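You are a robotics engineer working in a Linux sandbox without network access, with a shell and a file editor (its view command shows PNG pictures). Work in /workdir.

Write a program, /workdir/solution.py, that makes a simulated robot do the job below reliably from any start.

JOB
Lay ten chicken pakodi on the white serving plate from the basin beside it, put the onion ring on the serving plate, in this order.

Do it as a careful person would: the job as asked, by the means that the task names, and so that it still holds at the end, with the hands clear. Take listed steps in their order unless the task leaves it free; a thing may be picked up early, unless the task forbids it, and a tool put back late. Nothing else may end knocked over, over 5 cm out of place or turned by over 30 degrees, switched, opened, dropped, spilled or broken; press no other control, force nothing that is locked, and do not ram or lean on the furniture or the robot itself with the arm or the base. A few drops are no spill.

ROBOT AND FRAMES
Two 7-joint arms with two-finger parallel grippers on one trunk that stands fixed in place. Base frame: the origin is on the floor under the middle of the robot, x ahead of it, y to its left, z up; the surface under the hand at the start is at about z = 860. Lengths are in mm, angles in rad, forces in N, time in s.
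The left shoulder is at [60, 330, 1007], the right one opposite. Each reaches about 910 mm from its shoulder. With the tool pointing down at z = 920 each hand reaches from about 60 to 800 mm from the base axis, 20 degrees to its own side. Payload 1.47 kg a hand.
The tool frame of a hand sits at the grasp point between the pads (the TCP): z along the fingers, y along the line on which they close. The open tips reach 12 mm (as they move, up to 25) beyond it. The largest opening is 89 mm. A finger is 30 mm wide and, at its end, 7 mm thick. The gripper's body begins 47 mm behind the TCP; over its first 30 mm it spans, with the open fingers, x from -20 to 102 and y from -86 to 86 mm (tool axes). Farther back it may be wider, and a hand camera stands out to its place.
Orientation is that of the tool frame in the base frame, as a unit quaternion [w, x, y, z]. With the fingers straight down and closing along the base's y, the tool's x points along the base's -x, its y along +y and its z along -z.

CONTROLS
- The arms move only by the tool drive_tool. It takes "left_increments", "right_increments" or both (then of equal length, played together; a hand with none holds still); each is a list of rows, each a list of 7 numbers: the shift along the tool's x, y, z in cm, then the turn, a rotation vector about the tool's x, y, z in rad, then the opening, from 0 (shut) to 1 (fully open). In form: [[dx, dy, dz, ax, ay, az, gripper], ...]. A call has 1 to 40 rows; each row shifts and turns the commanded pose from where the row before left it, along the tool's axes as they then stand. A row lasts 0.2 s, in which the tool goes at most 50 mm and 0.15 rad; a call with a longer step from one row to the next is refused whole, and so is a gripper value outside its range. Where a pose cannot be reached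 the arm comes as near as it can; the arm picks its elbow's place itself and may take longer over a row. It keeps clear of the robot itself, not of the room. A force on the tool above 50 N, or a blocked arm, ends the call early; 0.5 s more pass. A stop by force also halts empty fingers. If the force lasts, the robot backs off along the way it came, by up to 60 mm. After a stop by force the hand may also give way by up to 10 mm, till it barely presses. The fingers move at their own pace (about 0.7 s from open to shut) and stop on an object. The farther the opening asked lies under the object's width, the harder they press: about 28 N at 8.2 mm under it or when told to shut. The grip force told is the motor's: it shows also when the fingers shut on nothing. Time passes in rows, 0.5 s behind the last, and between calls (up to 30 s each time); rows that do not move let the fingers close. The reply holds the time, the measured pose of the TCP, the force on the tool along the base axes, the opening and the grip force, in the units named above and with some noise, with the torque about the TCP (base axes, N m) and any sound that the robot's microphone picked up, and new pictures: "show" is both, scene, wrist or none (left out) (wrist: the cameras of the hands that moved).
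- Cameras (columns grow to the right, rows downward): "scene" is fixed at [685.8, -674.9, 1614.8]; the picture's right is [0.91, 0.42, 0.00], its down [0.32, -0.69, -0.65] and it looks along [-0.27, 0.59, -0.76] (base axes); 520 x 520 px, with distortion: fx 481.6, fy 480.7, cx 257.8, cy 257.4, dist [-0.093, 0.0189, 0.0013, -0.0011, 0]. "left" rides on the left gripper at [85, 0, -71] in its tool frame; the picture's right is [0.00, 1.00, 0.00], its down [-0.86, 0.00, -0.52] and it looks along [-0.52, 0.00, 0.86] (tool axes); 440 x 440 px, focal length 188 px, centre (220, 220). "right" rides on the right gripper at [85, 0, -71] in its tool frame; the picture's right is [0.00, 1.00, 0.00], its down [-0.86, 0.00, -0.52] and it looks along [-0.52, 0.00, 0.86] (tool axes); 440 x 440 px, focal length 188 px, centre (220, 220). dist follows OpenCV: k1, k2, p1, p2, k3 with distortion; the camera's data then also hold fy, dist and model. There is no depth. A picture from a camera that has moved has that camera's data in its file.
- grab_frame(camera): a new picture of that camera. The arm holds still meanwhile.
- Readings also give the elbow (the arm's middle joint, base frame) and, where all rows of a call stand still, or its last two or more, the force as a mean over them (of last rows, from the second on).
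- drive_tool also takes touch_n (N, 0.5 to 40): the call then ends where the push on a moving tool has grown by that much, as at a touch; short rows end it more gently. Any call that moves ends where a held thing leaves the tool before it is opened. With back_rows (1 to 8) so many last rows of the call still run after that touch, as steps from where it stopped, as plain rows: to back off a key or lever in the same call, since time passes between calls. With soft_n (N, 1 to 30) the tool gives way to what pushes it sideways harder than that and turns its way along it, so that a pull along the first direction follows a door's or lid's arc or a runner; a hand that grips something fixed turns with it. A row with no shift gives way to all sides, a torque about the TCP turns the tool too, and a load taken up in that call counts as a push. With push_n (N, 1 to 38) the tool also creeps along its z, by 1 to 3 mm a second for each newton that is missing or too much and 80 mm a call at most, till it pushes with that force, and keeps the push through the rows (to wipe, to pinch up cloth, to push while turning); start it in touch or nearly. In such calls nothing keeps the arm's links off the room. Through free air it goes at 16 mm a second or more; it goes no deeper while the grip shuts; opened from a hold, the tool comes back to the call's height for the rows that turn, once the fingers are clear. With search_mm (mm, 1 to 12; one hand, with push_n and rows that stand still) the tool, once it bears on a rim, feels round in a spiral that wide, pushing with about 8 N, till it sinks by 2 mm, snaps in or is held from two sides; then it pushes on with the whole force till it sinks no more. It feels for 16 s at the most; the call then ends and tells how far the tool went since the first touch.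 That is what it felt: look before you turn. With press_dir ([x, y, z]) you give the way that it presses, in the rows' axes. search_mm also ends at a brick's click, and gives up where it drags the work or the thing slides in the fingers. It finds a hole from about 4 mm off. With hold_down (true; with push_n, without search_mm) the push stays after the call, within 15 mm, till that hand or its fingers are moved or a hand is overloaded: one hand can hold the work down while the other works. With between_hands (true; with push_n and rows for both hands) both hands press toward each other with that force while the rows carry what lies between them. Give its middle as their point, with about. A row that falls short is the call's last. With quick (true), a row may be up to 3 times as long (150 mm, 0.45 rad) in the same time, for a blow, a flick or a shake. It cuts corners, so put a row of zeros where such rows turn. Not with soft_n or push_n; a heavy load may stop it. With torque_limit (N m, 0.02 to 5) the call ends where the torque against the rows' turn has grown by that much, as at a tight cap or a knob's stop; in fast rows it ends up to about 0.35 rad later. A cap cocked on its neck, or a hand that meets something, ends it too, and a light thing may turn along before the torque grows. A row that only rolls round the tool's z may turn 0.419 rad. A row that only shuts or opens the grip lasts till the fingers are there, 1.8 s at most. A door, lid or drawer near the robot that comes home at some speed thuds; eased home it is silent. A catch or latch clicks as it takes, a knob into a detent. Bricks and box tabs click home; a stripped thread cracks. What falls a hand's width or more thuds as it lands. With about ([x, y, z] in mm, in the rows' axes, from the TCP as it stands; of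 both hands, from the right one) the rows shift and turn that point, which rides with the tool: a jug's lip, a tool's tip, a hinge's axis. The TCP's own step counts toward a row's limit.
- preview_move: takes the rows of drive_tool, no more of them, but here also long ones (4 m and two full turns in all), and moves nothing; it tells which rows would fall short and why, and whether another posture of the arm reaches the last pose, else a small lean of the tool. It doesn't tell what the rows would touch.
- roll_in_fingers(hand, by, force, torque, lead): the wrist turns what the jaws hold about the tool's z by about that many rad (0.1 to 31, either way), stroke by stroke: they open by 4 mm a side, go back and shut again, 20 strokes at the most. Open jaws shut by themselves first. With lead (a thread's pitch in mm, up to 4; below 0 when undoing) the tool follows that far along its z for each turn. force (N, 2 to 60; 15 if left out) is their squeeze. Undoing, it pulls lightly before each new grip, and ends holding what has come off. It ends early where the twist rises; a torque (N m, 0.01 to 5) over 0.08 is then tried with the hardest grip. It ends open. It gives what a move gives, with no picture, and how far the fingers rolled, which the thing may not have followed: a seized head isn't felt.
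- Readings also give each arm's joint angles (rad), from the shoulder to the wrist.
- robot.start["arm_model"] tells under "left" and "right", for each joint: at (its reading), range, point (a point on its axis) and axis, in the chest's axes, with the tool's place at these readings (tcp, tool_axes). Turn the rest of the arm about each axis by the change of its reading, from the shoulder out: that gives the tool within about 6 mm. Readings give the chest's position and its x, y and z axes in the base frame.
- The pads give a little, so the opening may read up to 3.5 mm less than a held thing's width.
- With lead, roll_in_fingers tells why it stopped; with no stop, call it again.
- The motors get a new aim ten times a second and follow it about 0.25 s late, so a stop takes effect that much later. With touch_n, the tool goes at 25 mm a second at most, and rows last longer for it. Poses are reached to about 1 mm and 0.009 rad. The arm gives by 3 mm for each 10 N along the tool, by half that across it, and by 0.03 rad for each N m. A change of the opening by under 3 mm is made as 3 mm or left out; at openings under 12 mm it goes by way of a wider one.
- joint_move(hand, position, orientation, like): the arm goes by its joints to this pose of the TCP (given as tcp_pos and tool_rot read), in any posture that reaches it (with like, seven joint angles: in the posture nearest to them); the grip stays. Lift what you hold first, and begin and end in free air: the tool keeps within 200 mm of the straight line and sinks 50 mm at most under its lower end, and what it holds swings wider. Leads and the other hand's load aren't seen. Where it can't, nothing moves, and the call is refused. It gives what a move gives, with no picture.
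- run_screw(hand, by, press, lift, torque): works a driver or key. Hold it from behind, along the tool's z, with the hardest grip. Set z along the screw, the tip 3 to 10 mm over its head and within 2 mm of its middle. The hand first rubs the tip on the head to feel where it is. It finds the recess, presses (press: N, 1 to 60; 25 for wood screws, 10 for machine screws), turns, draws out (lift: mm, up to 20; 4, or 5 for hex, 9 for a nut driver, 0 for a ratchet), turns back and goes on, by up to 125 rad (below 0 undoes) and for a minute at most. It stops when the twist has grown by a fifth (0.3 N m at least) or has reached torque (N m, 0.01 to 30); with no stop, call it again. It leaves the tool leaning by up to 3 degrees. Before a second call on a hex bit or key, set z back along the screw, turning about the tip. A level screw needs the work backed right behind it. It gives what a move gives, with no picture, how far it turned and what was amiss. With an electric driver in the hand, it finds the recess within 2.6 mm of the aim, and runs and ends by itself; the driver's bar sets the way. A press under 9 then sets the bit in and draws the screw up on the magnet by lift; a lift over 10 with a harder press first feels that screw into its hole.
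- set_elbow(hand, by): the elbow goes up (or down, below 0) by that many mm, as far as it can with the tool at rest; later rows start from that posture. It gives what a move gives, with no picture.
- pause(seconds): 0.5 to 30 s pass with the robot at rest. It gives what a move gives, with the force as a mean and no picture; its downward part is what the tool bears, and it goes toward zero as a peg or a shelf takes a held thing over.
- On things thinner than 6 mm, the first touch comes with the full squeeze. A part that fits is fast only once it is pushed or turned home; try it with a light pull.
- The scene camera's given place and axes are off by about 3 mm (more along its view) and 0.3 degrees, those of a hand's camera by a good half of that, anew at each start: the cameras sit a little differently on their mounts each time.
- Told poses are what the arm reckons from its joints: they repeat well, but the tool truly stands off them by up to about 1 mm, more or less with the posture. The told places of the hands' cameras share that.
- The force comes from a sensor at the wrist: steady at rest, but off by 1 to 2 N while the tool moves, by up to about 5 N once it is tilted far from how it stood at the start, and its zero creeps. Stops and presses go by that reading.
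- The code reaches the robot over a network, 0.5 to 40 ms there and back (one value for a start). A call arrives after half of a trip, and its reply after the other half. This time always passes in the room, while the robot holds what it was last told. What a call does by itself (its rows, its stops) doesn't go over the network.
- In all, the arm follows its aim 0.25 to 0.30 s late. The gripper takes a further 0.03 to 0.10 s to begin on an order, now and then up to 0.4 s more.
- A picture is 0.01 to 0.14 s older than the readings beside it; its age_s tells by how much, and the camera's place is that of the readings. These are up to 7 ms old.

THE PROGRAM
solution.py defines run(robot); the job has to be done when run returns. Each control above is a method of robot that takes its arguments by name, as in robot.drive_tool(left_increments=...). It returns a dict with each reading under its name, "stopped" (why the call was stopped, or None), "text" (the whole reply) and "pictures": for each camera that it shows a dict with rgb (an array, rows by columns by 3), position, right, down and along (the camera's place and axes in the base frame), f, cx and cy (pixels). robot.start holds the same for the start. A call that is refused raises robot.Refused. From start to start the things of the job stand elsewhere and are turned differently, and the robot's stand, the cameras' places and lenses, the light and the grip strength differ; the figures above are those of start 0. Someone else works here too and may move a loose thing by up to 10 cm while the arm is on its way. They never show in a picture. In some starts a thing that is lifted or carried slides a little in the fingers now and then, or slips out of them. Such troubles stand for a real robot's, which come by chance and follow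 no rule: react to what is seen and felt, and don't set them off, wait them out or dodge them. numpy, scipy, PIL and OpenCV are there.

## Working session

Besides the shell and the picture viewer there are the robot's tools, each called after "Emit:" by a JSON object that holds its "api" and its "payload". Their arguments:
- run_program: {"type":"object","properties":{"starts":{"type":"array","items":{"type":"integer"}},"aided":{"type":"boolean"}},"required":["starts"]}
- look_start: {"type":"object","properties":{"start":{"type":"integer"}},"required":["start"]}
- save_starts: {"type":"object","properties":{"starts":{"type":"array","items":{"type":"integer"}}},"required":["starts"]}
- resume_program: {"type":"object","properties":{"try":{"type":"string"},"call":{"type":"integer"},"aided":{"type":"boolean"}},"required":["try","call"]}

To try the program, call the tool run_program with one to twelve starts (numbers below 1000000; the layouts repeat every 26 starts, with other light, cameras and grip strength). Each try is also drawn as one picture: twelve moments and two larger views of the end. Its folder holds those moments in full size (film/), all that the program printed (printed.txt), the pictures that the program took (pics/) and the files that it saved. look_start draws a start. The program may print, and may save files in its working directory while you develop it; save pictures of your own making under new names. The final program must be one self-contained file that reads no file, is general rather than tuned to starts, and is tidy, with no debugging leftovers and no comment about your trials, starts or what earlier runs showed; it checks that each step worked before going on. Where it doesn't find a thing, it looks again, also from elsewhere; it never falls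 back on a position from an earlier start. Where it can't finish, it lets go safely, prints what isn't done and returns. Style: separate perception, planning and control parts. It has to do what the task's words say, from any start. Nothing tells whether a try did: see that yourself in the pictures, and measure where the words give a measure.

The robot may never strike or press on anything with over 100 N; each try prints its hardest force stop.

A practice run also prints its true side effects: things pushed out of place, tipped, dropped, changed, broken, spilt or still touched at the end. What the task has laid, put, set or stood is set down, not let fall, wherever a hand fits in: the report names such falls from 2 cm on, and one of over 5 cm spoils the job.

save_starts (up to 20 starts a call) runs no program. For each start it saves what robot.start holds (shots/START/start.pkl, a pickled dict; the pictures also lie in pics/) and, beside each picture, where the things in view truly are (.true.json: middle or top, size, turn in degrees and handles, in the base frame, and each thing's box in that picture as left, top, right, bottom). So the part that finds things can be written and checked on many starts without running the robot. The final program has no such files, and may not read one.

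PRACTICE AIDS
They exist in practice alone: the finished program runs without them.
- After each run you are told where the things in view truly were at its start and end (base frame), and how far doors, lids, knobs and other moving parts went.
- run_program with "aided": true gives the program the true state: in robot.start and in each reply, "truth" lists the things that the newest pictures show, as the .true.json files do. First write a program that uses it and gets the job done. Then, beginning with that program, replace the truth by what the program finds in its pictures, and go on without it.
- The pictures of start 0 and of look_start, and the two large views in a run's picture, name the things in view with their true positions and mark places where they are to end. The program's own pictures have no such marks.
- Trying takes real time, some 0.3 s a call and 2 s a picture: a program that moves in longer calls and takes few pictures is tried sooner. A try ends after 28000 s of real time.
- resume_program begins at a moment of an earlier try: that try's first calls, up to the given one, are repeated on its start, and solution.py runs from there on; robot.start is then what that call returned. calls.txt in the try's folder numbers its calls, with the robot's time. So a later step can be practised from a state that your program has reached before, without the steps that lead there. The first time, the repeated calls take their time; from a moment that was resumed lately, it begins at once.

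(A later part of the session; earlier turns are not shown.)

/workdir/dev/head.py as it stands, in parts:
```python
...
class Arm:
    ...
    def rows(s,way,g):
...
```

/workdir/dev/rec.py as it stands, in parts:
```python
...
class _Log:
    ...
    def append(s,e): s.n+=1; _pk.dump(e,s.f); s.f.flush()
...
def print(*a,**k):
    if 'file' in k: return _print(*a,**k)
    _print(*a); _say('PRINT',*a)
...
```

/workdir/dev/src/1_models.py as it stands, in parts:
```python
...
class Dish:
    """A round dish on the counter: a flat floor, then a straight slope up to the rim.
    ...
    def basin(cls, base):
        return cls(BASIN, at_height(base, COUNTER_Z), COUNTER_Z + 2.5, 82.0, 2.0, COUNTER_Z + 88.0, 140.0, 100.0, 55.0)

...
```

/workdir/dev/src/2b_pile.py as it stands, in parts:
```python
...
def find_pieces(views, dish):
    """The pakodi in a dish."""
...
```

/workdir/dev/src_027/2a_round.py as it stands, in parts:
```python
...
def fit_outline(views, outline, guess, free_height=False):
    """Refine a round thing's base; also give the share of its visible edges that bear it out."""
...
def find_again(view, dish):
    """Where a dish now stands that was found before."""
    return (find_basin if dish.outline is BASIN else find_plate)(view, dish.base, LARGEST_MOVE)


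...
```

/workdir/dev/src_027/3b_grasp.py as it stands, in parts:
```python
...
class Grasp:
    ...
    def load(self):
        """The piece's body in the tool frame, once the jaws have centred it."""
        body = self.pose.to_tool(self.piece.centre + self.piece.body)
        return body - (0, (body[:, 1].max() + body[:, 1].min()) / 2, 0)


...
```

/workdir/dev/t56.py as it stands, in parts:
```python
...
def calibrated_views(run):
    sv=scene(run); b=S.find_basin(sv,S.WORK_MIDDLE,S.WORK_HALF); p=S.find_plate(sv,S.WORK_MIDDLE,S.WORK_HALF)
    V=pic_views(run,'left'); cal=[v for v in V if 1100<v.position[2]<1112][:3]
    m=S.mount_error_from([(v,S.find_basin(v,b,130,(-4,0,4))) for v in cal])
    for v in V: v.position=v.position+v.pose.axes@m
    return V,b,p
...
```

Emit:
{"api": "run_program", "payload": {"starts": [13009,13002,13004], "aided": true}}

```text
start 13009: the program ran to its end; ended at 709 s after 472 calls; force stops 0; side effects: none; picture: runs/029_start13009/film.png
truly, at the start (base frame, mm): serving plate middle [620.0, 350.0, 871.0], turned -90.0 degrees; chicken pakodi middle [606.0, 40.0, 877.0], turned 43.0 degrees; chicken pakodi middle [549.0, 121.0, 875.0], turned -157.0 degrees; chicken pakodi middle [497.0, 49.0, 875.0], turned -49.0 degrees; chicken pakodi middle [580.0, 96.0, 876.0], turned 156.0 degrees; chicken pakodi middle [499.0, 115.0, 876.0], turned -117.0 degrees; chicken pakodi middle [551.0, 40.0, 873.0], turned -8.0 degrees; chicken pakodi middle [536.0, 148.0, 885.0], turned -156.0 degrees; chicken pakodi middle [508.0, 15.0, 879.0], turned 1.0 degrees; chicken pakodi middle [584.0, 62.0, 883.0], turned 55.0 degrees; chicken pakodi middle [524.0, 57.0, 875.0], turned 61.0 degrees; chicken pakodi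 middle [577.0, 7.0, 880.0], turned 21.0 degrees; chicken pakodi middle [602.0, 121.0, 883.0], turned 135.0 degrees; onion ring middle [549.0, -292.0, 887.0], turned -98.0 degrees; pakodi basin middle [549.0, 76.0, 904.0], turned -88.0 degrees; onion slice middle [616.0, -198.0, 882.0], turned -142.0 degrees
truly, at the end (base frame, mm): serving plate middle [617.0, 351.0, 871.0], turned -91.0 degrees; chicken pakodi middle [618.0, 384.0, 878.0], turned -31.0 degrees; chicken pakodi middle [621.0, 295.0, 877.0], turned -132.0 degrees; chicken pakodi middle [648.0, 390.0, 876.0], turned 104.0 degrees; chicken pakodi middle [605.0, 414.0, 879.0], turned 36.0 degrees; chicken pakodi middle [662.0, 309.0, 880.0], turned 82.0 degrees; chicken pakodi middle [628.0, 336.0, 874.0], turned 1.0 degrees; chicken pakodi middle [524.0, 148.0, 882.0], turned -157.0 degrees; chicken pakodi middle [681.0, 349.0, 880.0], turned -87.0 degrees; chicken pakodi middle [665.0, 412.0, 885.0], turned 169.0 degrees; chicken pakodi middle [654.0, 356.0, 877.0], turned 68.0 degrees; chicken pakodi middle [571.0, 13.0, 877.0], turned 20.0 degrees; chicken pakodi middle [581.0, 299.0, 886.0], turned 135.0 degrees; onion ring middle [582.0, 371.0, 872.0], turned -9.0 degrees; right table drawer middle [428.0, -320.0, 743.0], slid to 0.0 (shut 0.0, open 330.0); onion slice middle [626.0, -282.0, 882.0], turned -10.0 degrees
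truly, parts that move: right table drawer slides from 0 (shut) to 330 (open) mm: 0 at the start, 0 to 0 on the way, 0 at the end; middle table drawer slides from 0 (shut) to 330 (open) mm: 0 at the start, 0 to 0 on the way, 0 at the end
INJECT miscount 1
real time 1235, ['190420']

start 13002: the program ran to its end; ended at 793 s after 539 calls; force stops 0; side effects: none; picture: runs/029_start13002/film.png
truly, at the start (base frame, mm): serving plate middle [620.0, 300.0, 871.0], turned -90.0 degrees; chicken pakodi middle [694.0, -11.0, 877.0], turned 44.0 degrees; chicken pakodi middle [635.0, 68.0, 875.0], turned -155.0 degrees; chicken pakodi middle [585.0, -5.0, 875.0], turned -48.0 degrees; chicken pakodi middle [667.0, 43.0, 876.0], turned 157.0 degrees; chicken pakodi middle [585.0, 61.0, 876.0], turned -116.0 degrees; chicken pakodi middle [639.0, -13.0, 873.0], turned -7.0 degrees; chicken pakodi middle [621.0, 95.0, 885.0], turned -155.0 degrees; chicken pakodi middle [597.0, -38.0, 879.0], turned 2.0 degrees; chicken pakodi middle [671.0, 9.0, 883.0], turned 57.0 degrees; chicken pakodi middle [612.0, 3.0, 875.0], turned 63.0 degrees; chicken pakodi middle [665.0, -45.0, 880.0], turned 22.0 degrees; chicken pakodi middle [688.0, 69.0, 883.0], turned 136.0 degrees; onion ring middle [445.0, -315.0, 887.0], turned -94.0 degrees; onion slice middle [506.0, -217.0, 882.0], turned -138.0 degrees; onion slice middle [526.0, -251.0, 882.0], turned -99.0 degrees
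truly, at the end (base frame, mm): serving plate middle [620.0, 300.0, 871.0], turned -89.0 degrees; chicken pakodi middle [566.0, 264.0, 881.0], turned -19.0 degrees; chicken pakodi middle [596.0, 240.0, 879.0], turned -122.0 degrees; chicken pakodi middle [665.0, 339.0, 877.0], turned 59.0 degrees; chicken pakodi middle [635.0, 274.0, 877.0], turned -121.0 degrees; chicken pakodi middle [680.0, 266.0, 881.0], turned 143.0 degrees; chicken pakodi middle [641.0, 231.0, 879.0], turned 76.0 degrees; chicken pakodi middle [691.0, 324.0, 888.0], turned -145.0 degrees; chicken pakodi middle [636.0, 330.0, 878.0], turned 39.0 degrees; chicken pakodi middle [640.0, 362.0, 881.0], turned -155.0 degrees; chicken pakodi middle [654.0, 307.0, 876.0], turned 108.0 degrees; chicken pakodi middle [664.0, -39.0, 877.0], turned 25.0 degrees; chicken pakodi middle [597.0, 362.0, 887.0], turned 48.0 degrees; onion ring middle [592.0, 311.0, 872.0], turned -153.0 degrees; onion slice middle [521.0, -300.0, 882.0], turned -6.0 degrees; small chopping board middle [523.0, -336.0, 870.0], turned -96.0 degrees
truly, parts that move: middle table drawer slides from 0 (shut) to 330 (open) mm: 0 at the start, 0 to 0 on the way, 0 at the end
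INJECT miscount -1
real time 1358, ['190300']

start 13004: the program ran to its end; ended at 883 s after 593 calls; force stops 0; side effects: none; picture: runs/029_start13004/film.png
truly, at the start (base frame, mm): serving plate middle [620.0, 200.0, 871.0], turned -90.0 degrees; chicken pakodi middle [612.0, -115.0, 877.0], turned 47.0 degrees; chicken pakodi middle [549.0, -39.0, 875.0], turned -152.0 degrees; chicken pakodi middle [503.0, -114.0, 875.0], turned -45.0 degrees; chicken pakodi middle [582.0, -62.0, 876.0], turned 160.0 degrees; chicken pakodi middle [499.0, -48.0, 876.0], turned -113.0 degrees; chicken pakodi middle [557.0, -120.0, 873.0], turned -4.0 degrees; chicken pakodi middle [534.0, -13.0, 885.0], turned -152.0 degrees; chicken pakodi middle [516.0, -147.0, 879.0], turned 5.0 degrees; chicken pakodi middle [588.0, -96.0, 883.0], turned 60.0 degrees; chicken pakodi middle [529.0, -105.0, 875.0], turned 66.0 degrees; chicken pakodi middle [585.0, -151.0, 880.0], turned 25.0 degrees; chicken pakodi middle [602.0, -35.0, 883.0], turned 139.0 degrees; onion ring middle [415.0, -450.0, 887.0], turned -85.0 degrees; onion slice middle [459.0, -343.0, 882.0], turned -129.0 degrees; onion slice middle [485.0, -374.0, 882.0], turned -89.0 degrees
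truly, at the end (base frame, mm): serving plate middle [622.0, 197.0, 871.0], turned -89.0 degrees; chicken pakodi middle [683.0, 175.0, 881.0], turned 104.0 degrees; chicken pakodi middle [563.0, 248.0, 883.0], turned -170.0 degrees; chicken pakodi middle [672.0, 208.0, 876.0], turned -29.0 degrees; chicken pakodi middle [638.0, 136.0, 883.0], turned 170.0 degrees; chicken pakodi middle [633.0, 263.0, 881.0], turned -14.0 degrees; chicken pakodi middle [640.0, 206.0, 874.0], turned -41.0 degrees; chicken pakodi middle [694.0, 225.0, 889.0], turned -70.0 degrees; chicken pakodi middle [661.0, 156.0, 880.0], turned 153.0 degrees; chicken pakodi middle [610.0, 227.0, 879.0], turned 129.0 degrees; chicken pakodi middle [660.0, 236.0, 876.0], turned 56.0 degrees; chicken pakodi middle [578.0, 201.0, 881.0], turned -92.0 degrees; onion ring middle [610.0, 170.0, 872.0], turned -90.0 degrees; onion slice middle [459.0, -343.0, 882.0], turned -129.0 degrees; onion slice middle [485.0, -374.0, 882.0], turned -89.0 degrees; onion slice middle [488.0, -423.0, 882.0], turned 3.0 degrees
truly, parts that move: middle table drawer slides from 0 (shut) to 330 (open) mm: 0 at the start, 0 to 0 on the way, 0 at the end
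INJECT miscount -1
real time 1512, ['190280']
```

```bash
cd /workdir && for r in 13009 13002 13004; do echo $r; grep "PLATE\|basin \[\|recount\|served" runs/029_start$r/trace.txt | sed 's/\[[ 0-9.-]*\] n=/n=/' | tail -14 | cut -c1-110 | tr '\n' '|'; echo; done
```

```text
13009
[351] basin n=3 area 4736|[359] basin n=3 area 4741|[367] basin n=3 area 4833|[373] PLATE n=9 area 9360|[379] PLATE n=9 area 9170|[385] PLATE n=9 area 9249|[385] == recount 9 totals [12, 12, 12, 12, 12, 12, 12, 12, 12, 12, 12, 12, 12, 12, 12, 12, 12, 12]|[393] basin n=3 area 4742|[408] basin n=3 area 4676|[426] PLATE n=10 area 11311|[426] == served 10 (+1) t=659|[434] basin n=2 area 2913|[434] == recount 10 totals [12, 12, 12, 12, 12, 12, 12, 12, 12, 12, 12, 12, 12, 12, 12, 12, 12, 12, 12, 12, 12|[462] PLATE n=9 area 11442|
13002
[418] PLATE n=9 area 12123|[418] == served 9 (+1) t=653|[426] basin n=2 area 2145|[441] basin n=2 area 2087|[459] PLATE n=11 area 12635|[459] == served 10 (+1) t=715|[467] basin n=1 area 1248|[475] basin n=1 area 1293|[483] basin n=1 area 1219|[489] PLATE n=10 area 13136|[495] PLATE n=10 area 12906|[501] PLATE n=10 area 12878|[501] == recount 10 totals [12, 12, 12, 12, 12, 12, 12, 13, 12, 12, 13, 12, 12, 12, 12, 13, 13, 13, 11, 11, 12|[529] PLATE n=10 area 12941|
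13004
[461] PLATE n=11 area 10948|[461] == served 9 (+1) t=718|[469] basin n=2 area 2815|[484] basin n=2 area 2740|[506] PLATE n=9 area 12405|[506] == served 10 (+1) t=788|[514] basin n=1 area 1194|[522] basin n=1 area 1258|[530] basin n=1 area 1157|[536] PLATE n=9 area 12851|[542] PLATE n=9 area 12318|[548] PLATE n=10 area 12586|[548] == recount 10 totals [12, 12, 12, 12, 12, 12, 12, 12, 12, 12, 12, 12, 12, 12, 12, 12, 12, 12, 12, 12, 12|[583] PLATE n=10 area 12694|
```

```bash
cd /workdir/dev && cat > t64.py <<'EOF'
from t56 import *
R=pickle.load(open('counts.pkl','rb'))
PROM=(1.5,2.0,2.5,3.5,5,7,9,12)
def work(run):
    V,b,p=calibrated_views(run); idx={v.call:i for i,v in enumerate(V)}; rows=[]
    r=0; area=0; pend=None; dish=S.Dish.basin(b)
    for k,c,P,pos in R[run]:
        a=sum(p[0] for p in P)
        if k=='p':
            if r<10: pend=a
            continue
        if pend is not None: r+=int(np.clip((pend-area)/300,-1,1)); area=pend; pend=None
        if r>=7:
            vs=V[idx[c]:idx[c]+4]; dish=S.Dish.basin(S.fit_outline(vs,S.BASIN,S.find_again(vs[0],dish))[0])
            orig=S.split_hills; got=[]
            def spy(relief,mask,prom):
                for q in PROM: got.append(int((np.bincount(orig(relief,mask,q).ravel())[1:]>380).sum()))
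                return orig(relief,mask,prom)
            S.split_hills=spy; pcs=S.find_pieces(vs,dish); S.split_hills=orig
            rows.append((run,c,12-r,got,[len(p.surface) for p in pcs]))
        if r==10: break
    return rows
if __name__=='__main__':
    with Pool(2) as P: X=sum(P.map(work,list(R),1),[])
    pickle.dump(X,open('prom.pkl','wb'))
    import collections as C
    for lab,sel in (('2',lambda n:n==2),('3-5',lambda n:n>2)):
        for i,q in enumerate(PROM): print(lab,q,dict(sorted(C.Counter(x[3][i]-x[2] for x in X if sel(x[2])).items())))
    for x in X:
        if x[3][4]!=x[2]: print(x)
EOF
time python t64.py
```

```text
2 1.5 {0: 17, 1: 27, 2: 2}
2 2.0 {0: 25, 1: 20, 2: 1}
2 2.5 {0: 31, 1: 15}
2 3.5 {0: 44, 1: 2}
2 5 {0: 46}
2 7 {0: 46}
2 9 {0: 46}
2 12 {0: 46}
3-5 1.5 {0: 61, 1: 112, 2: 66, 3: 21, 4: 1}
3-5 2.0 {0: 98, 1: 111, 2: 46, 3: 6}
3-5 2.5 {0: 147, 1: 86, 2: 28}
3-5 3.5 {-1: 5, 0: 218, 1: 36, 2: 2}
3-5 5 {-1: 14, 0: 241, 1: 6}
3-5 7 {-1: 18, 0: 243}
3-5 9 {-1: 21, 0: 240}
3-5 12 {-2: 6, -1: 41, 0: 214}
('020_start120', 381, 5, [8, 8, 7, 5, 4, 4, 4, 3], [3095, 1259, 1262, 1899])
('020_start120', 397, 5, [8, 8, 7, 6, 4, 4, 4, 4], [3130, 1290, 1246, 1908])
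('020_start120', 428, 4, [6, 6, 6, 4, 3, 3, 3, 3], [3131, 1242, 1899])
('020_start120', 444, 4, [6, 6, 6, 4, 3, 3, 3, 3], [3121, 1242, 1774])
('020_start120', 471, 3, [4, 4, 4, 3, 2, 2, 2, 2], [3123, 1256])
('025_start7804', 447, 3, [5, 5, 5, 4, 4, 3, 3, 3], [1603, 563, 1257, 1179])
('025_start7806', 441, 4, [5, 5, 5, 5, 5, 4, 4, 4], [1037, 1662, 1273, 705, 1096])
('025_start7809', 423, 3, [4, 4, 4, 4, 4, 3, 3, 3], [1682, 1259, 653, 1098])
('027_start10411', 427, 5, [6, 6, 6, 6, 6, 5, 5, 5], [1581, 1123, 1281, 1227, 688, 1266])
('027_start10411', 499, 3, [5, 5, 5, 4, 4, 3, 3, 3], [1600, 1270, 643, 1172])
('027_start10413', 337, 5, [5, 5, 5, 5, 4, 4, 4, 4], [1407, 3020, 1234, 1992])
('027_start10413', 353, 5, [6, 5, 5, 5, 4, 4, 4, 4], [1385, 2899, 1180, 1952])
('027_start10413', 369, 5, [5, 5, 5, 5, 4, 4, 4, 4], [1412, 2956, 1175, 1965])
('027_start10413', 412, 4, [6, 4, 4, 4, 3, 3, 3, 3], [2393, 1202, 1839])
('028_start13000', 378, 5, [8, 6, 6, 4, 4, 4, 4, 3], [3067, 1265, 1237, 1829])
('028_start13000', 394, 5, [7, 7, 5, 4, 4, 4, 4, 4], [3054, 1287, 1258, 1857])
('028_start13000', 410, 5, [7, 7, 7, 4, 4, 4, 4, 4], [3129, 1248, 1252, 1851])
('028_start13000', 441, 4, [6, 6, 5, 3, 3, 3, 3, 3], [3140, 1247, 1863])
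('028_start13000', 484, 3, [4, 4, 4, 2, 2, 2, 2, 2], [3103, 1246])
('028_start13002', 429, 4, [5, 5, 5, 5, 5, 4, 4, 4], [1668, 1097, 1253, 1135, 667])
real	2m57.896s
user	5m40.445s
sys	0m5.271s
```

```bash
cd /workdir && wc -l dev/src/*.py && cat dev/src/5_job.py
```

```text
  259 dev/src/1_models.py
  258 dev/src/2a_round.py
  133 dev/src/2b_pile.py
   44 dev/src/3a_reach.py
  191 dev/src/3b_grasp.py
   88 dev/src/3c_place.py
  100 dev/src/3d_rake.py
  109 dev/src/4_control.py
   74 dev/src/4b_skills.py
  384 dev/src/5_job.py
 1640 total
# ----------------------------------------------------------------------------
# The job
# ----------------------------------------------------------------------------

PARKING = {"left": np.array([290.0, 380.0, 1150.0]), "right": np.array([290.0, -380.0, 1150.0])}
WORK_MIDDLE, WORK_HALF = np.array([540.0, 0.0]), 600.0
VIEW_Z = COUNTER_Z + 206.0
GOOD_GRASP, LARGEST_DRAG = 6.5, 30.0
PAKODI_STEP, RING_STEP = "ten pakodi on the plate", "the onion ring on the plate"


class Lookout:
    """Moves the working hand's camera about and keeps what is known of the things."""

    def __init__(self, robot):
        self.robot = robot
        self.arms = {side: Arm(robot, side) for side in SHOULDER}
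        self.arm = self.arms["left"]
        self.basin = self.plate = None
        self.in_basin, self.on_plate = [], []

    def park(self, arm):
        arm.travel(Pose(PARKING[arm.side], 0.0, np.zeros(2)))

    def work_with(self, side):
        """Make this arm the working one; the other stands aside."""
        self.arm = self.arms[side]
        self.park(self.arms["right" if side == "left" else "left"])

    def look_from(self, camera, twist=0.0):
        arm = self.arm
        go = arm.travel if arm.pose.position[2] < TRAVEL_Z - 35.0 else arm.move
        go(viewing_pose(arm.side, camera, twist), opening=None if arm.holding else FULL_OPENING)
        return arm.look()

    def views_of(self, centre, count, twist=0.0):
        """Views from straight over `centre`, then from beside that place."""
        away = heading(self.arm.side, centre)
        for angle, offset in ((0.0, 0.0), (2.1, 40.0), (-2.1, 40.0), (0.0, 40.0))[:count]:
            yield self.look_from(at_height(centre[:2] + offset * direction(away + angle), VIEW_Z), twist)

    def scene_view(self):
        return View(self.robot.grab_frame(camera="scene")["pictures"]["scene"])

    def overviews(self, from_afar):
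        """Ever more views of the counter, each with the middle and half width of the square to search."""
        if from_afar:
            yield self.scene_view(), WORK_MIDDLE, WORK_HALF
            self.park(self.arm)
            yield self.scene_view(), WORK_MIDDLE, WORK_HALF
        for x, y in product((620.0, 480.0), (-400.0, -200.0, 0.0, 200.0, 400.0)):
            if span(self.arm.side, (x, y)) < FARTHEST_GRASP:
                yield self.look_from(np.array([x, y, VIEW_Z + 70.0])), np.array([x, y]), 170.0

    def seek(self, name, finder, from_afar=True):
        for view, near, half in self.overviews(from_afar):
            place = finder(view, near, half)
            if place is not None:
                return place
        raise Trouble(f"the {name} is not to be seen")

    def seek_dish(self, outline, from_afar=True):
        if outline is BASIN:
            return Dish.basin(self.seek("basin", find_basin, from_afar))
        return Dish.plate(self.seek("serving plate", find_plate, from_afar))

    def calibrate(self):
        """Learn how the hand's camera sits, by looking at the basin with the hand turned three ways."""
        for _ in range(4):
            sights = []
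            for twist in (-1.4, 1.4, 0.0):
                view = self.look_from(at_height(self.basin.base, VIEW_Z + 40.0), twist)
                base = find_basin(view, self.basin.base, LARGEST_MOVE, (-4.0, 0.0, 4.0))
                self.basin = self.seek_dish(BASIN) if base is None else Dish.basin(base)
                if base is None or (sights and np.linalg.norm(base - sights[0][1]) > 14.0):
                    break
                sights.append((view, base))
            else:
                self.arm.mount_error = self.arm.mount_error + mount_error_from(sights)
                return

    def survey(self, dish, count, offset):
        """The dish where it now stands, and views between which it has not moved.

        The views are from `offset` (away from the shoulder, and aside) off its middle.
        """
        for tries, twist in enumerate((0.0, 0.0, 0.0, 0.5, -0.5, 0.25, -0.25)):
            centre, views = dish.base + turn_about_up(heading(self.arm.side, dish.base))[:, :2] @ offset, []
            for view in self.views_of(centre, count, twist):
                if not views:
                    base, aimed_at = find_again(view, dish), dish.base
                    dish = self.seek_dish(dish.outline, tries != 3) if base is None else replace(dish, base=base)
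                    if base is None or np.linalg.norm(base - aimed_at) > 25.0:
                        break
                elif has_moved(view, dish):
                    break
                views.append(view)
            else:
                return replace(dish, base=fit_outline(views, dish.outline, dish.base)[0]), views
        raise Trouble("a dish cannot be made out clearly")

    def survey_basin(self, aside=0.0):
        basin, views = self.survey(self.basin, 4, (0.0, aside))
        shift = basin.base - self.basin.base
        self.basin = replace(basin, drift=self.basin.drift + shift * (np.linalg.norm(shift) < LARGEST_DRAG))
        self.in_basin = find_pieces(views, self.basin)

    def survey_plate(self, aside=0.0):
        self.plate, views = self.survey(self.plate, 3, (25.0, aside))
        self.on_plate = find_pieces(views, self.plate)

    def strays_at(self, place):
        """The stray pakodi near `place`, seen from far enough out to look under the basin's rim."""
        outwards = direction(heading_of(place - self.basin.base))
        centre = self.basin.base[:2] + max(self.basin.distance(place), self.basin.radius + 60.0) * outwards
        return find_strays(list(self.views_of(centre, 3)), centre, self.basin, self.plate, self.arm.last_carried_at)

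    def seek_stray(self):
        """Where a pakodi lies that is in neither dish; None if there is none."""
        towards_basin = heading_of(self.basin.base - self.plate.base)
        places = [self.plate.base[:2] + 80.0 * direction(towards_basin + turn) for turn in (0, 1.25, -1.25, 2.5, -2.5)]
        if self.basin.distance(self.arm.last_carried_at) > self.basin.pile_radius:
            places.insert(0, self.arm.last_carried_at)
        for place in places:
            strays = self.strays_at(at_height(place, COUNTER_Z))
            if strays:
                return max(strays, key=lambda piece: len(piece.surface)).centre
        return None

    def ring_in(self, view, near, half):
        in_dishes = any(dish.distance(near) < dish.radius + 40.0 for dish in (self.plate, self.basin))
        return find_ring(view, near, half, among_slices=not in_dishes)

    def seek_ring(self, likely):
        """Roughly where the ring is; the `likely` places are looked at first."""
        for place in likely:
            found = self.ring_in(next(self.views_of(place, 1)), at_height(place, BOARD_Z - 8.0), 150.0)
            if found is not None:
                return found
        return self.seek("onion ring", lambda view, near, half: find_ring(view, at_height(near, BOARD_Z), half))

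    def survey_ring(self, near):
        """The ring's base and the other onion round it; None unless views from over `near` agree on it."""
        sights = [(view, self.ring_in(view, near, 30.0)) for view in self.views_of(near, 4)]
        sights = [(view, seen) for view, seen in sights if seen is not None]
        base = ring_from(sights) if len(sights) > 1 else None
        return None if base is None else (base, slices_near(sights[0][0], base))

    def room(self, centre, covers=(), grounds=()):
        covers = [piece.cover for piece in self.in_basin + self.on_plate] + list(covers)
        return Surroundings([self.basin, self.plate, *grounds], centre, covers)


class Job:
    """The steps of the job, each checked before the next."""

    def __init__(self, robot):
        self.world = Lookout(robot)
        self.undone = {PAKODI_STEP, RING_STEP}
        self.ring = self.held = None
        self.served, self.served_area, self.totals = 0, 0, []
        self.failed = []

    @property
    def arm(self):
        return self.world.arm

    def prepare(self):
        world = self.world
        world.work_with("left")
        world.basin, world.plate = world.seek_dish(BASIN), world.seek_dish(PLATE)
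        self.ring = find_ring(world.scene_view(), at_height(WORK_MIDDLE, BOARD_Z), WORK_HALF)
        world.calibrate()

    def attempt(self, plan, still_right):
        """Carry out a grasp or a rake if the view from its approach is still right; tell whether it gripped."""
        arm = self.arm
        self.failed.append(plan)
        if not (arm.travel(plan.pose.backed(APPROACH), opening=plan.opening) and still_right(arm.look())):
            return False
        if isinstance(plan, Rake):
            rake(arm, plan)
            return False
        if not take(arm, plan):
            return False
        self.held, self.failed = plan, self.failed[-8:-1]
        return True

    def plan_for(self, pieces, ground, room, tries):
        """A good grasp, or else a rake that prepares one. The more tries have failed, the less will do."""
        self.arm.ease_posture()
        grasp = plan_grasp(self.arm.side, pieces, room, self.failed)
        if grasp is not None and grasp.score > GOOD_GRASP - max(tries - 1, 0):
            return grasp
        return plan_rake(self.arm.side, pieces, ground, room, self.failed) or grasp

    def check_basin(self, aside=0.0):
        """Survey the basin; tell how many of the pieces that were seen at first are not in it."""
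        world = self.world
        world.survey_basin(aside)
        self.totals.append(count_of(world.in_basin + world.on_plate))
        return int(np.median(self.totals[:7])) - count_of(world.in_basin)

    def take_from_basin(self):
        world = self.world
        for tries in range(16):
            self.check_basin()
            plan = self.plan_for(world.in_basin, world.basin, world.room(world.basin.base), tries)
            if plan and self.attempt(plan, lambda view: still_there(view, world.in_basin, world.basin)):
                return
        raise Trouble("no further pakodi can be taken from the basin")

    def take_from_plate(self):
        world = self.world
        for _ in range(5):
            world.survey_plate()
            plan = plan_grasp(self.arm.side, world.on_plate, world.room(world.plate.base), self.failed)
            if plan and self.attempt(plan, lambda view: still_there(view, world.on_plate, world.plate)):
                return
        raise Trouble("the plate holds a pakodi too many")

    def take_stray(self):
        """Pick up a pakodi that has come to lie outside the dishes; tell whether one was gripped."""
        world = self.world
        place = world.seek_stray()
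        for tries in range(7):
            if place is None:
                return False
            strays = world.strays_at(place)
            if not strays:
                place = world.seek_stray()
                continue
            piece = min(strays, key=lambda piece: np.linalg.norm(piece.centre - place))
            place = piece.centre
            world.on_plate = [other for other in world.on_plate if world.plate.holds(other)]
            room = world.room(place, [stray.cover for stray in strays])
            plan = self.plan_for([piece], ground_for(piece, world.basin, world.plate), room, tries + 3)
            if plan and self.attempt(plan, lambda view: not has_moved(view, world.plate)):
                return True
            world.survey_plate()
        self.undone.add("picking up a pakodi that fell")
        return False

    def lay(self, on_plate, spot_cost, tilt_cost):
        """Set the held thing down on the plate or in the basin; tell whether it was laid and not lost."""
        world, arm, failed = self.world, self.arm, []
        look_again = world.survey_plate if on_plate else world.survey_basin
        for tries in range(6):
            dish = world.plate if on_plate else world.basin
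            place = arm.holding and plan_placement(arm.side, self.held, arm.width + RELEASE, dish,
                                                   world.room(dish.base), spot_cost(dish), tilt_cost, failed)
            if not place:
                break
            if not arm.travel(place.pose.shifted(50.0 * UP)):
                failed.append(place.pose)
            elif not has_moved(arm.look(), dish):
                if set_down(arm, place, 14.0 + 6.0 * len(failed)):
                    return True
                failed.append(place.pose)
            elif tries:
                failed.append(place.pose)
            if arm.holding:
                look_again()
        return False

    def pakodi_spot_cost(self, plate):
        return away_from(ring_spot("right" if self.ring is None else ring_side(self.ring, plate), plate), plate)

    def check_plate(self):
        """Count a piece more or less if the area of crust on the plate has changed; tell that change."""
        world = self.world
        world.survey_plate()
        area = sum(len(piece.surface) for piece in world.on_plate if world.plate.holds(piece, 8.0))
        change = int(np.clip((area - self.served_area) / (1.5 * SMALLEST_PIECE), -1, 1))
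        self.served, self.served_area = self.served + change, area
        return change

    def recount(self):
        """Correct the running count if repeated looks at both dishes speak against it; a single look may err."""
        gone, seen = [], []
        for aside in (0.0, 25.0, -25.0):
            gone.append(self.check_basin(aside))
            if gone[-1] == self.served:
                return
        for aside in (-25.0, 25.0, 0.0):
            self.world.survey_plate(aside)
            seen.append(count_of(self.world.on_plate))
        self.served = int(np.median([self.served, np.median(seen), np.median(gone)]))

    def serve_pakodi(self):
        world = self.world
        self.check_plate()
        self.served, astray = count_of(world.on_plate), False
        for _ in range(3 * PORTION):
            if not (astray and self.take_stray()):
                if self.served >= PORTION:
                    self.recount()
                if self.served == PORTION:
                    self.undone.remove(PAKODI_STEP)
                    return
                if self.served < PORTION:
                    self.take_from_basin()
                else:
                    self.take_from_plate()
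            wanted = self.served < PORTION
            laid = self.lay(True, self.pakodi_spot_cost, 8.0) if wanted else self.lay(False, towards_middle, 8.0)
            if self.arm.holding:
                raise Trouble("there is no place to lay a pakodi")
            change = self.check_plate()
            astray = (change < 1 if wanted else not laid) or not all(map(world.plate.holds, world.on_plate))
        raise Trouble("the pakodi do not stay on the plate")

    def take_ring(self, base, slices, tries):
        world, arm = self.world, self.arm
        ring = Piece.ring(base)
        on_board = all(dish.distance(base) > dish.radius for dish in (world.plate, world.basin))
        if world.basin.holds(ring):
            world.survey_basin()
        room = world.room(base, [ring.cover] + [slices] * (on_board and tries < 3), [Dish.level(base)] * on_board)
        spare = span(arm.side, ring_spot(arm.side, world.plate)) - span(arm.side, base) - 15.0
        grasp = (plan_grasp(arm.side, [ring], room, self.failed, max(spare, 0.0))
                 or plan_grasp(arm.side, [ring], room, self.failed))

        def still_right(view):
            seen = world.ring_in(view, base, 12.0)
            return tries > 2 if seen is None else np.linalg.norm(seen - base) < 5.0

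        return grasp is not None and self.attempt(grasp, still_right)

    def serve_ring(self):
        world = self.world
        likely, laid, on_plate = [] if self.ring is None else [self.ring], False, False
        for tries in range(12):
            side = ring_side(likely[0], world.plate) if likely else "right"
            if side != self.arm.side and not laid:
                world.work_with(side)
                if not self.arm.mount_error.any():
                    world.calibrate()
            near = world.seek_ring(likely)
            found = world.survey_ring(near)
            likely = [near, world.plate.base, world.basin.base]
            if found is None:
                continue
            on_plate = world.plate.holds(Piece.ring(found[0]))
            if on_plate and (laid or tries > 6):
                break
            laid = False
            if ring_side(near, world.plate) == side and self.take_ring(*found, tries):
                laid = self.lay(True, towards_middle, 25.0)
                if self.arm.holding:
                    self.lay(False, towards_middle, 25.0)
                likely = [at_height(self.arm.pose.position, BOARD_Z)] + likely[1:] + [near]
                on_plate = False
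                world.survey_plate()
        if not on_plate:
            raise Trouble("the onion ring cannot be brought to the plate")
        self.undone.remove(RING_STEP)

    def leave(self):
        """Set down whatever is still held, and take the hand away."""
        world, arm = self.world, self.arm
        with suppress(Trouble):
            if arm.holding:
                self.lay(False, towards_middle, 8.0)
        if arm.holding:
            middle = at_height(world.basin.base, COUNTER_Z + 45.0)
            over_basin = leaned_into_reach(arm.side, Pose(middle, heading(arm.side, middle), np.zeros(2)))
            arm.travel(over_basin.shifted(50.0 * UP))
            set_down(arm, Placement(over_basin, 28.0), 50.0)
        world.park(arm)


def run(robot):
    job = Job(robot)
    try:
        job.prepare()
        job.serve_pakodi()
        job.serve_ring()
    except (Trouble, robot.Refused) as trouble:
        print("Stopped:", trouble)
    with suppress(robot.Refused):
        job.leave()
    if job.undone:
        print("Not done:", "; ".join(sorted(job.undone)))
```

```bash
cd /workdir && cat dev/src/2b_pile.py && cat dev/t61.py && cat dev/inject3.py
```

```text
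def crust_features(view, centre):
    """Per pixel: redness above that of the dish round `centre`, and fine texture."""
    soft = blur(view.rgb, 0.7)
    redness = np.log((soft[..., 0] + 6) / (soft[..., 1:].mean(-1) + 6))
    values, seen = view.sample(redness, circle_points(centre + 10 * UP, np.arange(10, 100, 4), 60))
    light = np.log(view.rgb[..., 0] + 12)
    return np.dstack([redness - (np.percentile(values[seen], 15) if seen.any() else 0.0),
                      blur(light, 0.6) - blur(light, 2.5), light]).astype(np.float32)


def fill_holes(mask):
    holes, _ = ndimage.label(~mask)
    return mask | (np.bincount(holes.ravel())[holes] < 80)


def crust_mask(features, allowed):
    """Where there is pakodi. The threshold rises where smooth steel mirrors something red."""
    redness, texture = features[..., 0], features[..., 1]
    smooth = (blur(texture ** 2, 1.5) < 0.028 ** 2) & (redness < 0.48)
    background = blur(redness * smooth, 5.0) / (blur(smooth, 5.0) + 0.005)
    mask = (redness > np.maximum(0.26, background + 0.14)) & allowed
    return ndimage.binary_opening(fill_holes(mask), iterations=2)


def sweep_heights(views, features, rays, mask, levels):
    """For each ray of the first view: the level at which the other views agree with it best."""
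    def points_at(z):
        return views[0].position + rays * (z - views[0].position[2])

    def texture(values):
        return values[..., 1] / np.sqrt(blur(values[..., 1] ** 2, 2.0) + 0.03 ** 2)

    pattern = texture(views[0].sample(features[0], points_at(levels[0]))[0])
    scores = []
    for z in levels:
        matches, off_crust = [], 0.0
        for view, feature in zip(views[1:], features[1:]):
            values, seen = view.sample(feature, points_at(z))
            matches.append(masked_blur(pattern * texture(values) * seen, mask, 2.2))
            off_crust = off_crust + seen * np.clip((0.3 - values[..., 0]) / 0.2, 0.0, 1.0)
        scores.append(np.mean(matches, 0) - 0.5 * masked_blur(off_crust, mask, 1.0))
    scores = ndimage.gaussian_filter1d(np.array(scores), 0.8, axis=0, mode="nearest")
    heights, trust = levels[scores.argmax(0)], np.clip(scores.max(0), 0.02, 1.0) ** 2 * mask
    for _ in range(3):
        trend = masked_blur(heights, trust, 3.0)
        heights = np.where(abs(heights - trend) > 5.0, trend, heights)
    return np.clip(masked_blur(heights, trust + 0.01 * mask, 1.0), levels[0], levels[-1])


def split_hills(relief, mask, prominence):
    """Label the hills of `relief`; one that stands out by less than `prominence` joins its neighbour."""
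    width, values = relief.shape[1], relief.ravel().tolist()
    parent = {}

    def root(cell):
        while parent[cell] != cell:
            parent[cell] = parent[parent[cell]]
            cell = parent[cell]
        return cell

    cells = np.flatnonzero(mask)
    for cell in cells[np.argsort(-relief.ravel()[cells])].tolist():
        higher = [other for other in (cell - 1, cell + 1, cell - width, cell + width) if other in parent]
        parent[cell] = root(max(higher, key=values.__getitem__)) if higher else cell
        for other in higher:
            low, high = sorted((root(cell), root(other)), key=values.__getitem__)
            if values[low] - values[cell] < prominence:
                parent[low] = high
    labels = np.zeros(relief.size, int)
    labels[cells] = np.unique([root(cell) for cell in cells.tolist()], return_inverse=True)[1] + 1
    return labels.reshape(relief.shape)


def lumps(views, features, grid, mask, floor):
    """Split what `mask` marks on the first view's `grid` into pieces; the other views give their heights."""
    if not mask.any():
        return []
    eye = views[0].position
    rays = (grid - eye) / (grid[..., 2:] - eye[2])
    heights = sweep_heights(views, features, rays, mask, floor + np.arange(0.5, 66.0, 1.5))
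    points = eye + rays * (heights - eye[2])[..., None]
    light = views[0].sample(features[0], grid)[0][..., 2]
    relief = 0.8 * (heights - floor) + ndimage.distance_transform_edt(mask) + 18 * light
    labels = split_hills(masked_blur(relief, mask, 2.5), mask, 5.0)
    surfaces = [points[labels == label] for label in range(1, labels.max() + 1)]
    return [Piece.from_surface(surface, floor) for surface in surfaces
            if len(surface) > SMALLEST_PIECE and np.percentile(surface[:, 2], 75) > floor + 9.0]


def find_pieces(views, dish):
    """The pakodi in a dish."""
    features = [crust_features(view, dish.base) for view in views]
    grid = level_grid(dish.base, dish.pile_radius + 18, dish.floor + 20, 1.0)
    values, seen = views[0].sample(features[0], grid)
    mask = crust_mask(values, seen & dish.shows_inside(views[0].position, grid))
    return lumps(views, features, grid, mask, dish.floor)


def count_of(pieces):
    """How many pakodi these are; a knob that stands out from one is not another."""
    return sum(len(piece.surface) > LARGEST_KNOB for piece in pieces)


def roughness_features(view, plate):
    """As crust_features, with roughness for redness: the counter is as red as the pakodi, but smoother."""
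    redness, _, light = np.moveaxis(crust_features(view, plate.base), -1, 0)
    red = ndimage.binary_erosion(fill_holes(redness > 0.36), iterations=2) * view.clear
    texture = red * (masked_blur(light, red, 0.6) - masked_blur(light, red, 2.5))
    roughness = 5.0 * np.sqrt(masked_blur(texture ** 2, red, 1.5)) * ndimage.binary_dilation(red, iterations=2)
    return np.dstack([roughness, texture, light]).astype(np.float32)


def find_strays(views, centre, basin, plate, lost_at):
    """Pakodi round `centre` that lie on the plate's border, or on the counter near the plate or near `lost_at`."""
    for view in views:
        view.hide(basin.body)
    features = [roughness_features(view, plate) for view in views]
    grid = level_grid(centre, 160.0, COUNTER_Z + 20.0, 1.0)
    values, seen = views[0].sample(features[0], grid)
    mask = ndimage.binary_opening(fill_holes((blur(values[..., 0], 2.0) > 0.25) & seen), iterations=6)
    zones = ((plate.base, plate.radius + 50.0), ((basin.base + plate.base) / 2, 150.0), (lost_at, 100.0))
    return [piece for piece in lumps(views, features, grid, ndimage.binary_erosion(mask), COUNTER_Z)
            if not plate.holds(piece) and len(piece.surface) < LARGEST_PIECE
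            and any(np.linalg.norm((piece.centre - middle)[:2]) < radius for middle, radius in zones)]


def still_there(view, pieces, dish):
    """Whether the view shows crust wherever it shows the places at which the pieces were found."""
    redness = crust_features(view, dish.base)[..., 0]
    samples = [view.sample(redness, piece.surface[None]) for piece in pieces]
    return all(np.mean(values[seen] > 0.26) > 0.6 for values, seen in samples if seen.mean() > 0.3)


from t56 import *
def surveys(run):
    """Replay the surveys of a run: list of (kind, call, dish, pieces, views)."""
    V,b,p=calibrated_views(run); D={'b':S.Dish.basin(b),'p':S.Dish.plate(p)}; out=[]; i=3
    while i<len(V):
        v=V[i]; step=1
        for k,n,lim in (('b',4,22),('p',3,40)):
            vs=V[i:i+n]
            if len(vs)==n and D[k].distance(v.position)<lim and all(1059<w.position[2]<1074 for w in vs) and all(30<np.linalg.norm((w.position-v.position)[:2])<50 for w in vs[1:]):
                base=S.find_again(v,D[k])
                if base is None: continue
                D[k]=S.replace(D[k],base=S.fit_outline(vs,D[k].outline,base)[0])
                out.append((k,v.call,D[k],S.find_pieces(vs,D[k]),vs)); step=n; break
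        i+=step
    return out
if __name__=='__main__':
    R=surveys('028_start13009'); ims=[]
    print(' '.join(f"{k}{c}:{len(P)}({sum(len(p.surface) for p in P)})" for k,c,d,P,vs in R))
    last_p=[r for r in R if r[0]=='p']; last_b=[r for r in R if r[0]=='b']
    for k,c,d,P,vs in [last_b[0],last_b[1],last_p[10],[r for r in last_b if r[1]>last_p[10][1]][0]]:
        im=cv2.resize(vs[0].rgb.astype(np.uint8)[...,::-1],None,fx=1.5,fy=1.5)
        for p in P: cv2.polylines(im,[cv2.convexHull((vs[0].project(p.surface)*1.5).astype(np.int32))],True,(0,255,0))
        cv2.putText(im,f'{k}{c} n={len(P)}',(150,30),0,0.6,(0,255,255),2); ims.append(im[10:410,130:530])
    cv2.imwrite('o.png',np.hstack(ims))


_check, _done = Job.check_plate, []


def check_plate(self):
    change = _check(self)
    if self.served == 4 and not _done:
        _done.append(1)
        wrong = 1 if self.world.plate.base[1] > 325 else -1
        self.served += wrong
        print("INJECT miscount", wrong)
    return change


Job.check_plate = check_plate
```

```bash
cd /workdir && ls -t dev | head -20; ls runs | tail -40; sed -n 1,70p dev/src/1_models.py; nproc
```

```text
prom.pkl
_built.py
t64.py
inject3.py
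e65.py
src_027
t63.py
counts.pkl
t62.out
t62.py
o.png
t61.py
t60.py
seq.py
final_027.py
src
t59.py
moved.pkl
bcands.pkl
t53.py
021_start5221
021_start5224
022_start5207
023_start5207
024_start114
024_start32
024_start5202
024_start5207
025_start7800
025_start7804
025_start7806
025_start7807
025_start7809
025_start7812
025_start7815
025_start7818
025_start7823
026_start7809
026_start7823
027_start10401
027_start10403
027_start10405
027_start10408
027_start10411
027_start10413
027_start10416
027_start10419
027_start10422
027_start10423
028_start13000
028_start13002
028_start13004
028_start13006
028_start13007
028_start13009
028_start13012
028_start13014
029_start13002
029_start13004
029_start13009
"""Lay ten pakodi from the basin on the serving plate, then the onion ring.

The file has five parts: models of the things and of the hand, perception,
planning, control and the job itself. Lengths are in mm, angles in rad, and
places are in the base frame unless a name says otherwise.
"""
from contextlib import suppress
from dataclasses import dataclass, field, replace
from functools import cached_property
from itertools import product
from operator import itemgetter

import cv2
import numpy as np
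from scipy import ndimage
from scipy.spatial import ConvexHull, cKDTree
from scipy.spatial.transform import Rotation

# ----------------------------------------------------------------------------
# Models
# ----------------------------------------------------------------------------

PORTION = 10
COUNTER_Z = 860.0
UP = np.array([0.0, 0.0, 1.0])

RING_RADIUS, RING_HEIGHT = 22.5, 15.0
BOARD_Z = COUNTER_Z + 20.0
DISH_WALL, LEDGE_WIDTH, LARGEST_MOVE = 12.0, 4.4, 130.0
SMALLEST_PIECE, LARGEST_KNOB, LARGEST_PIECE, CRUMBS = 200, 380, 3500, 0.8


@dataclass(frozen=True)
class Outline:
    """Concentric edges of a round thing: (height over its base, radius, sign).

    The sign is +1 where the picture's channel rises outwards, -1 where it falls, and 0 for the middle of a
    ledge, which may look lighter or darker than the wall.
    Up to the share `by_chance` of the edges may be borne out where the thing is not.
    """
    edges: tuple
    tolerance: float
    by_chance: float
    channel: str = "light"


BASIN = Outline(((32.7, 102.5, 0), (60.7, 115.5, 0), (88.0, 139.6, -1)), 1.2, 0.5)
PLATE = Outline(((21, 111.3, -1),), 2.6, 0.75)
RING = Outline(((15, 13.0, 1), (15, 21.5, -1)), 1.6, 0.4, "onion")

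SHOULDER = {"left": np.array([60.0, 330.0, 1007.0]), "right": np.array([60.0, -330.0, 1007.0])}
WRIST_REACH, WRIST_BEHIND, WRIST_ASIDE = 632.0, 247.0, 76.0
FARTHEST_GRASP, MAX_TWIST, MAX_ARM_ROLL = 840.0, 2.2, 1.0
APPROACH, TRAVEL_Z, FREE_Z = 60.0, COUNTER_Z + 145.0, COUNTER_Z + 270.0
FULL_OPENING, RELEASE, DEEP_ENOUGH = 88.9, 9.0, 3.5
PAD_HALF_WIDTH, PAD_THICKNESS, RIB_HALF_WIDTH, RIB_THICKNESS, RIB_START = 16.0, 7.0, 8.0, 14.0, 10.0
CAMERA_IN_TOOL = np.array([85.0, 0.0, -71.0])


def box(xs, ys, zs):
    return np.array(list(product(xs, ys, zs)), float)


def tip_length(opening):
    """How far the fingertips reach beyond the TCP; they swing on 55 mm links."""
    return np.sqrt(55.0 ** 2 - (opening / 2 - 9.0) ** 2) - 30.0


def finger_parts():
    """Convex parts of one finger, from the middle of its pad's tip; y points outwards."""
2
```

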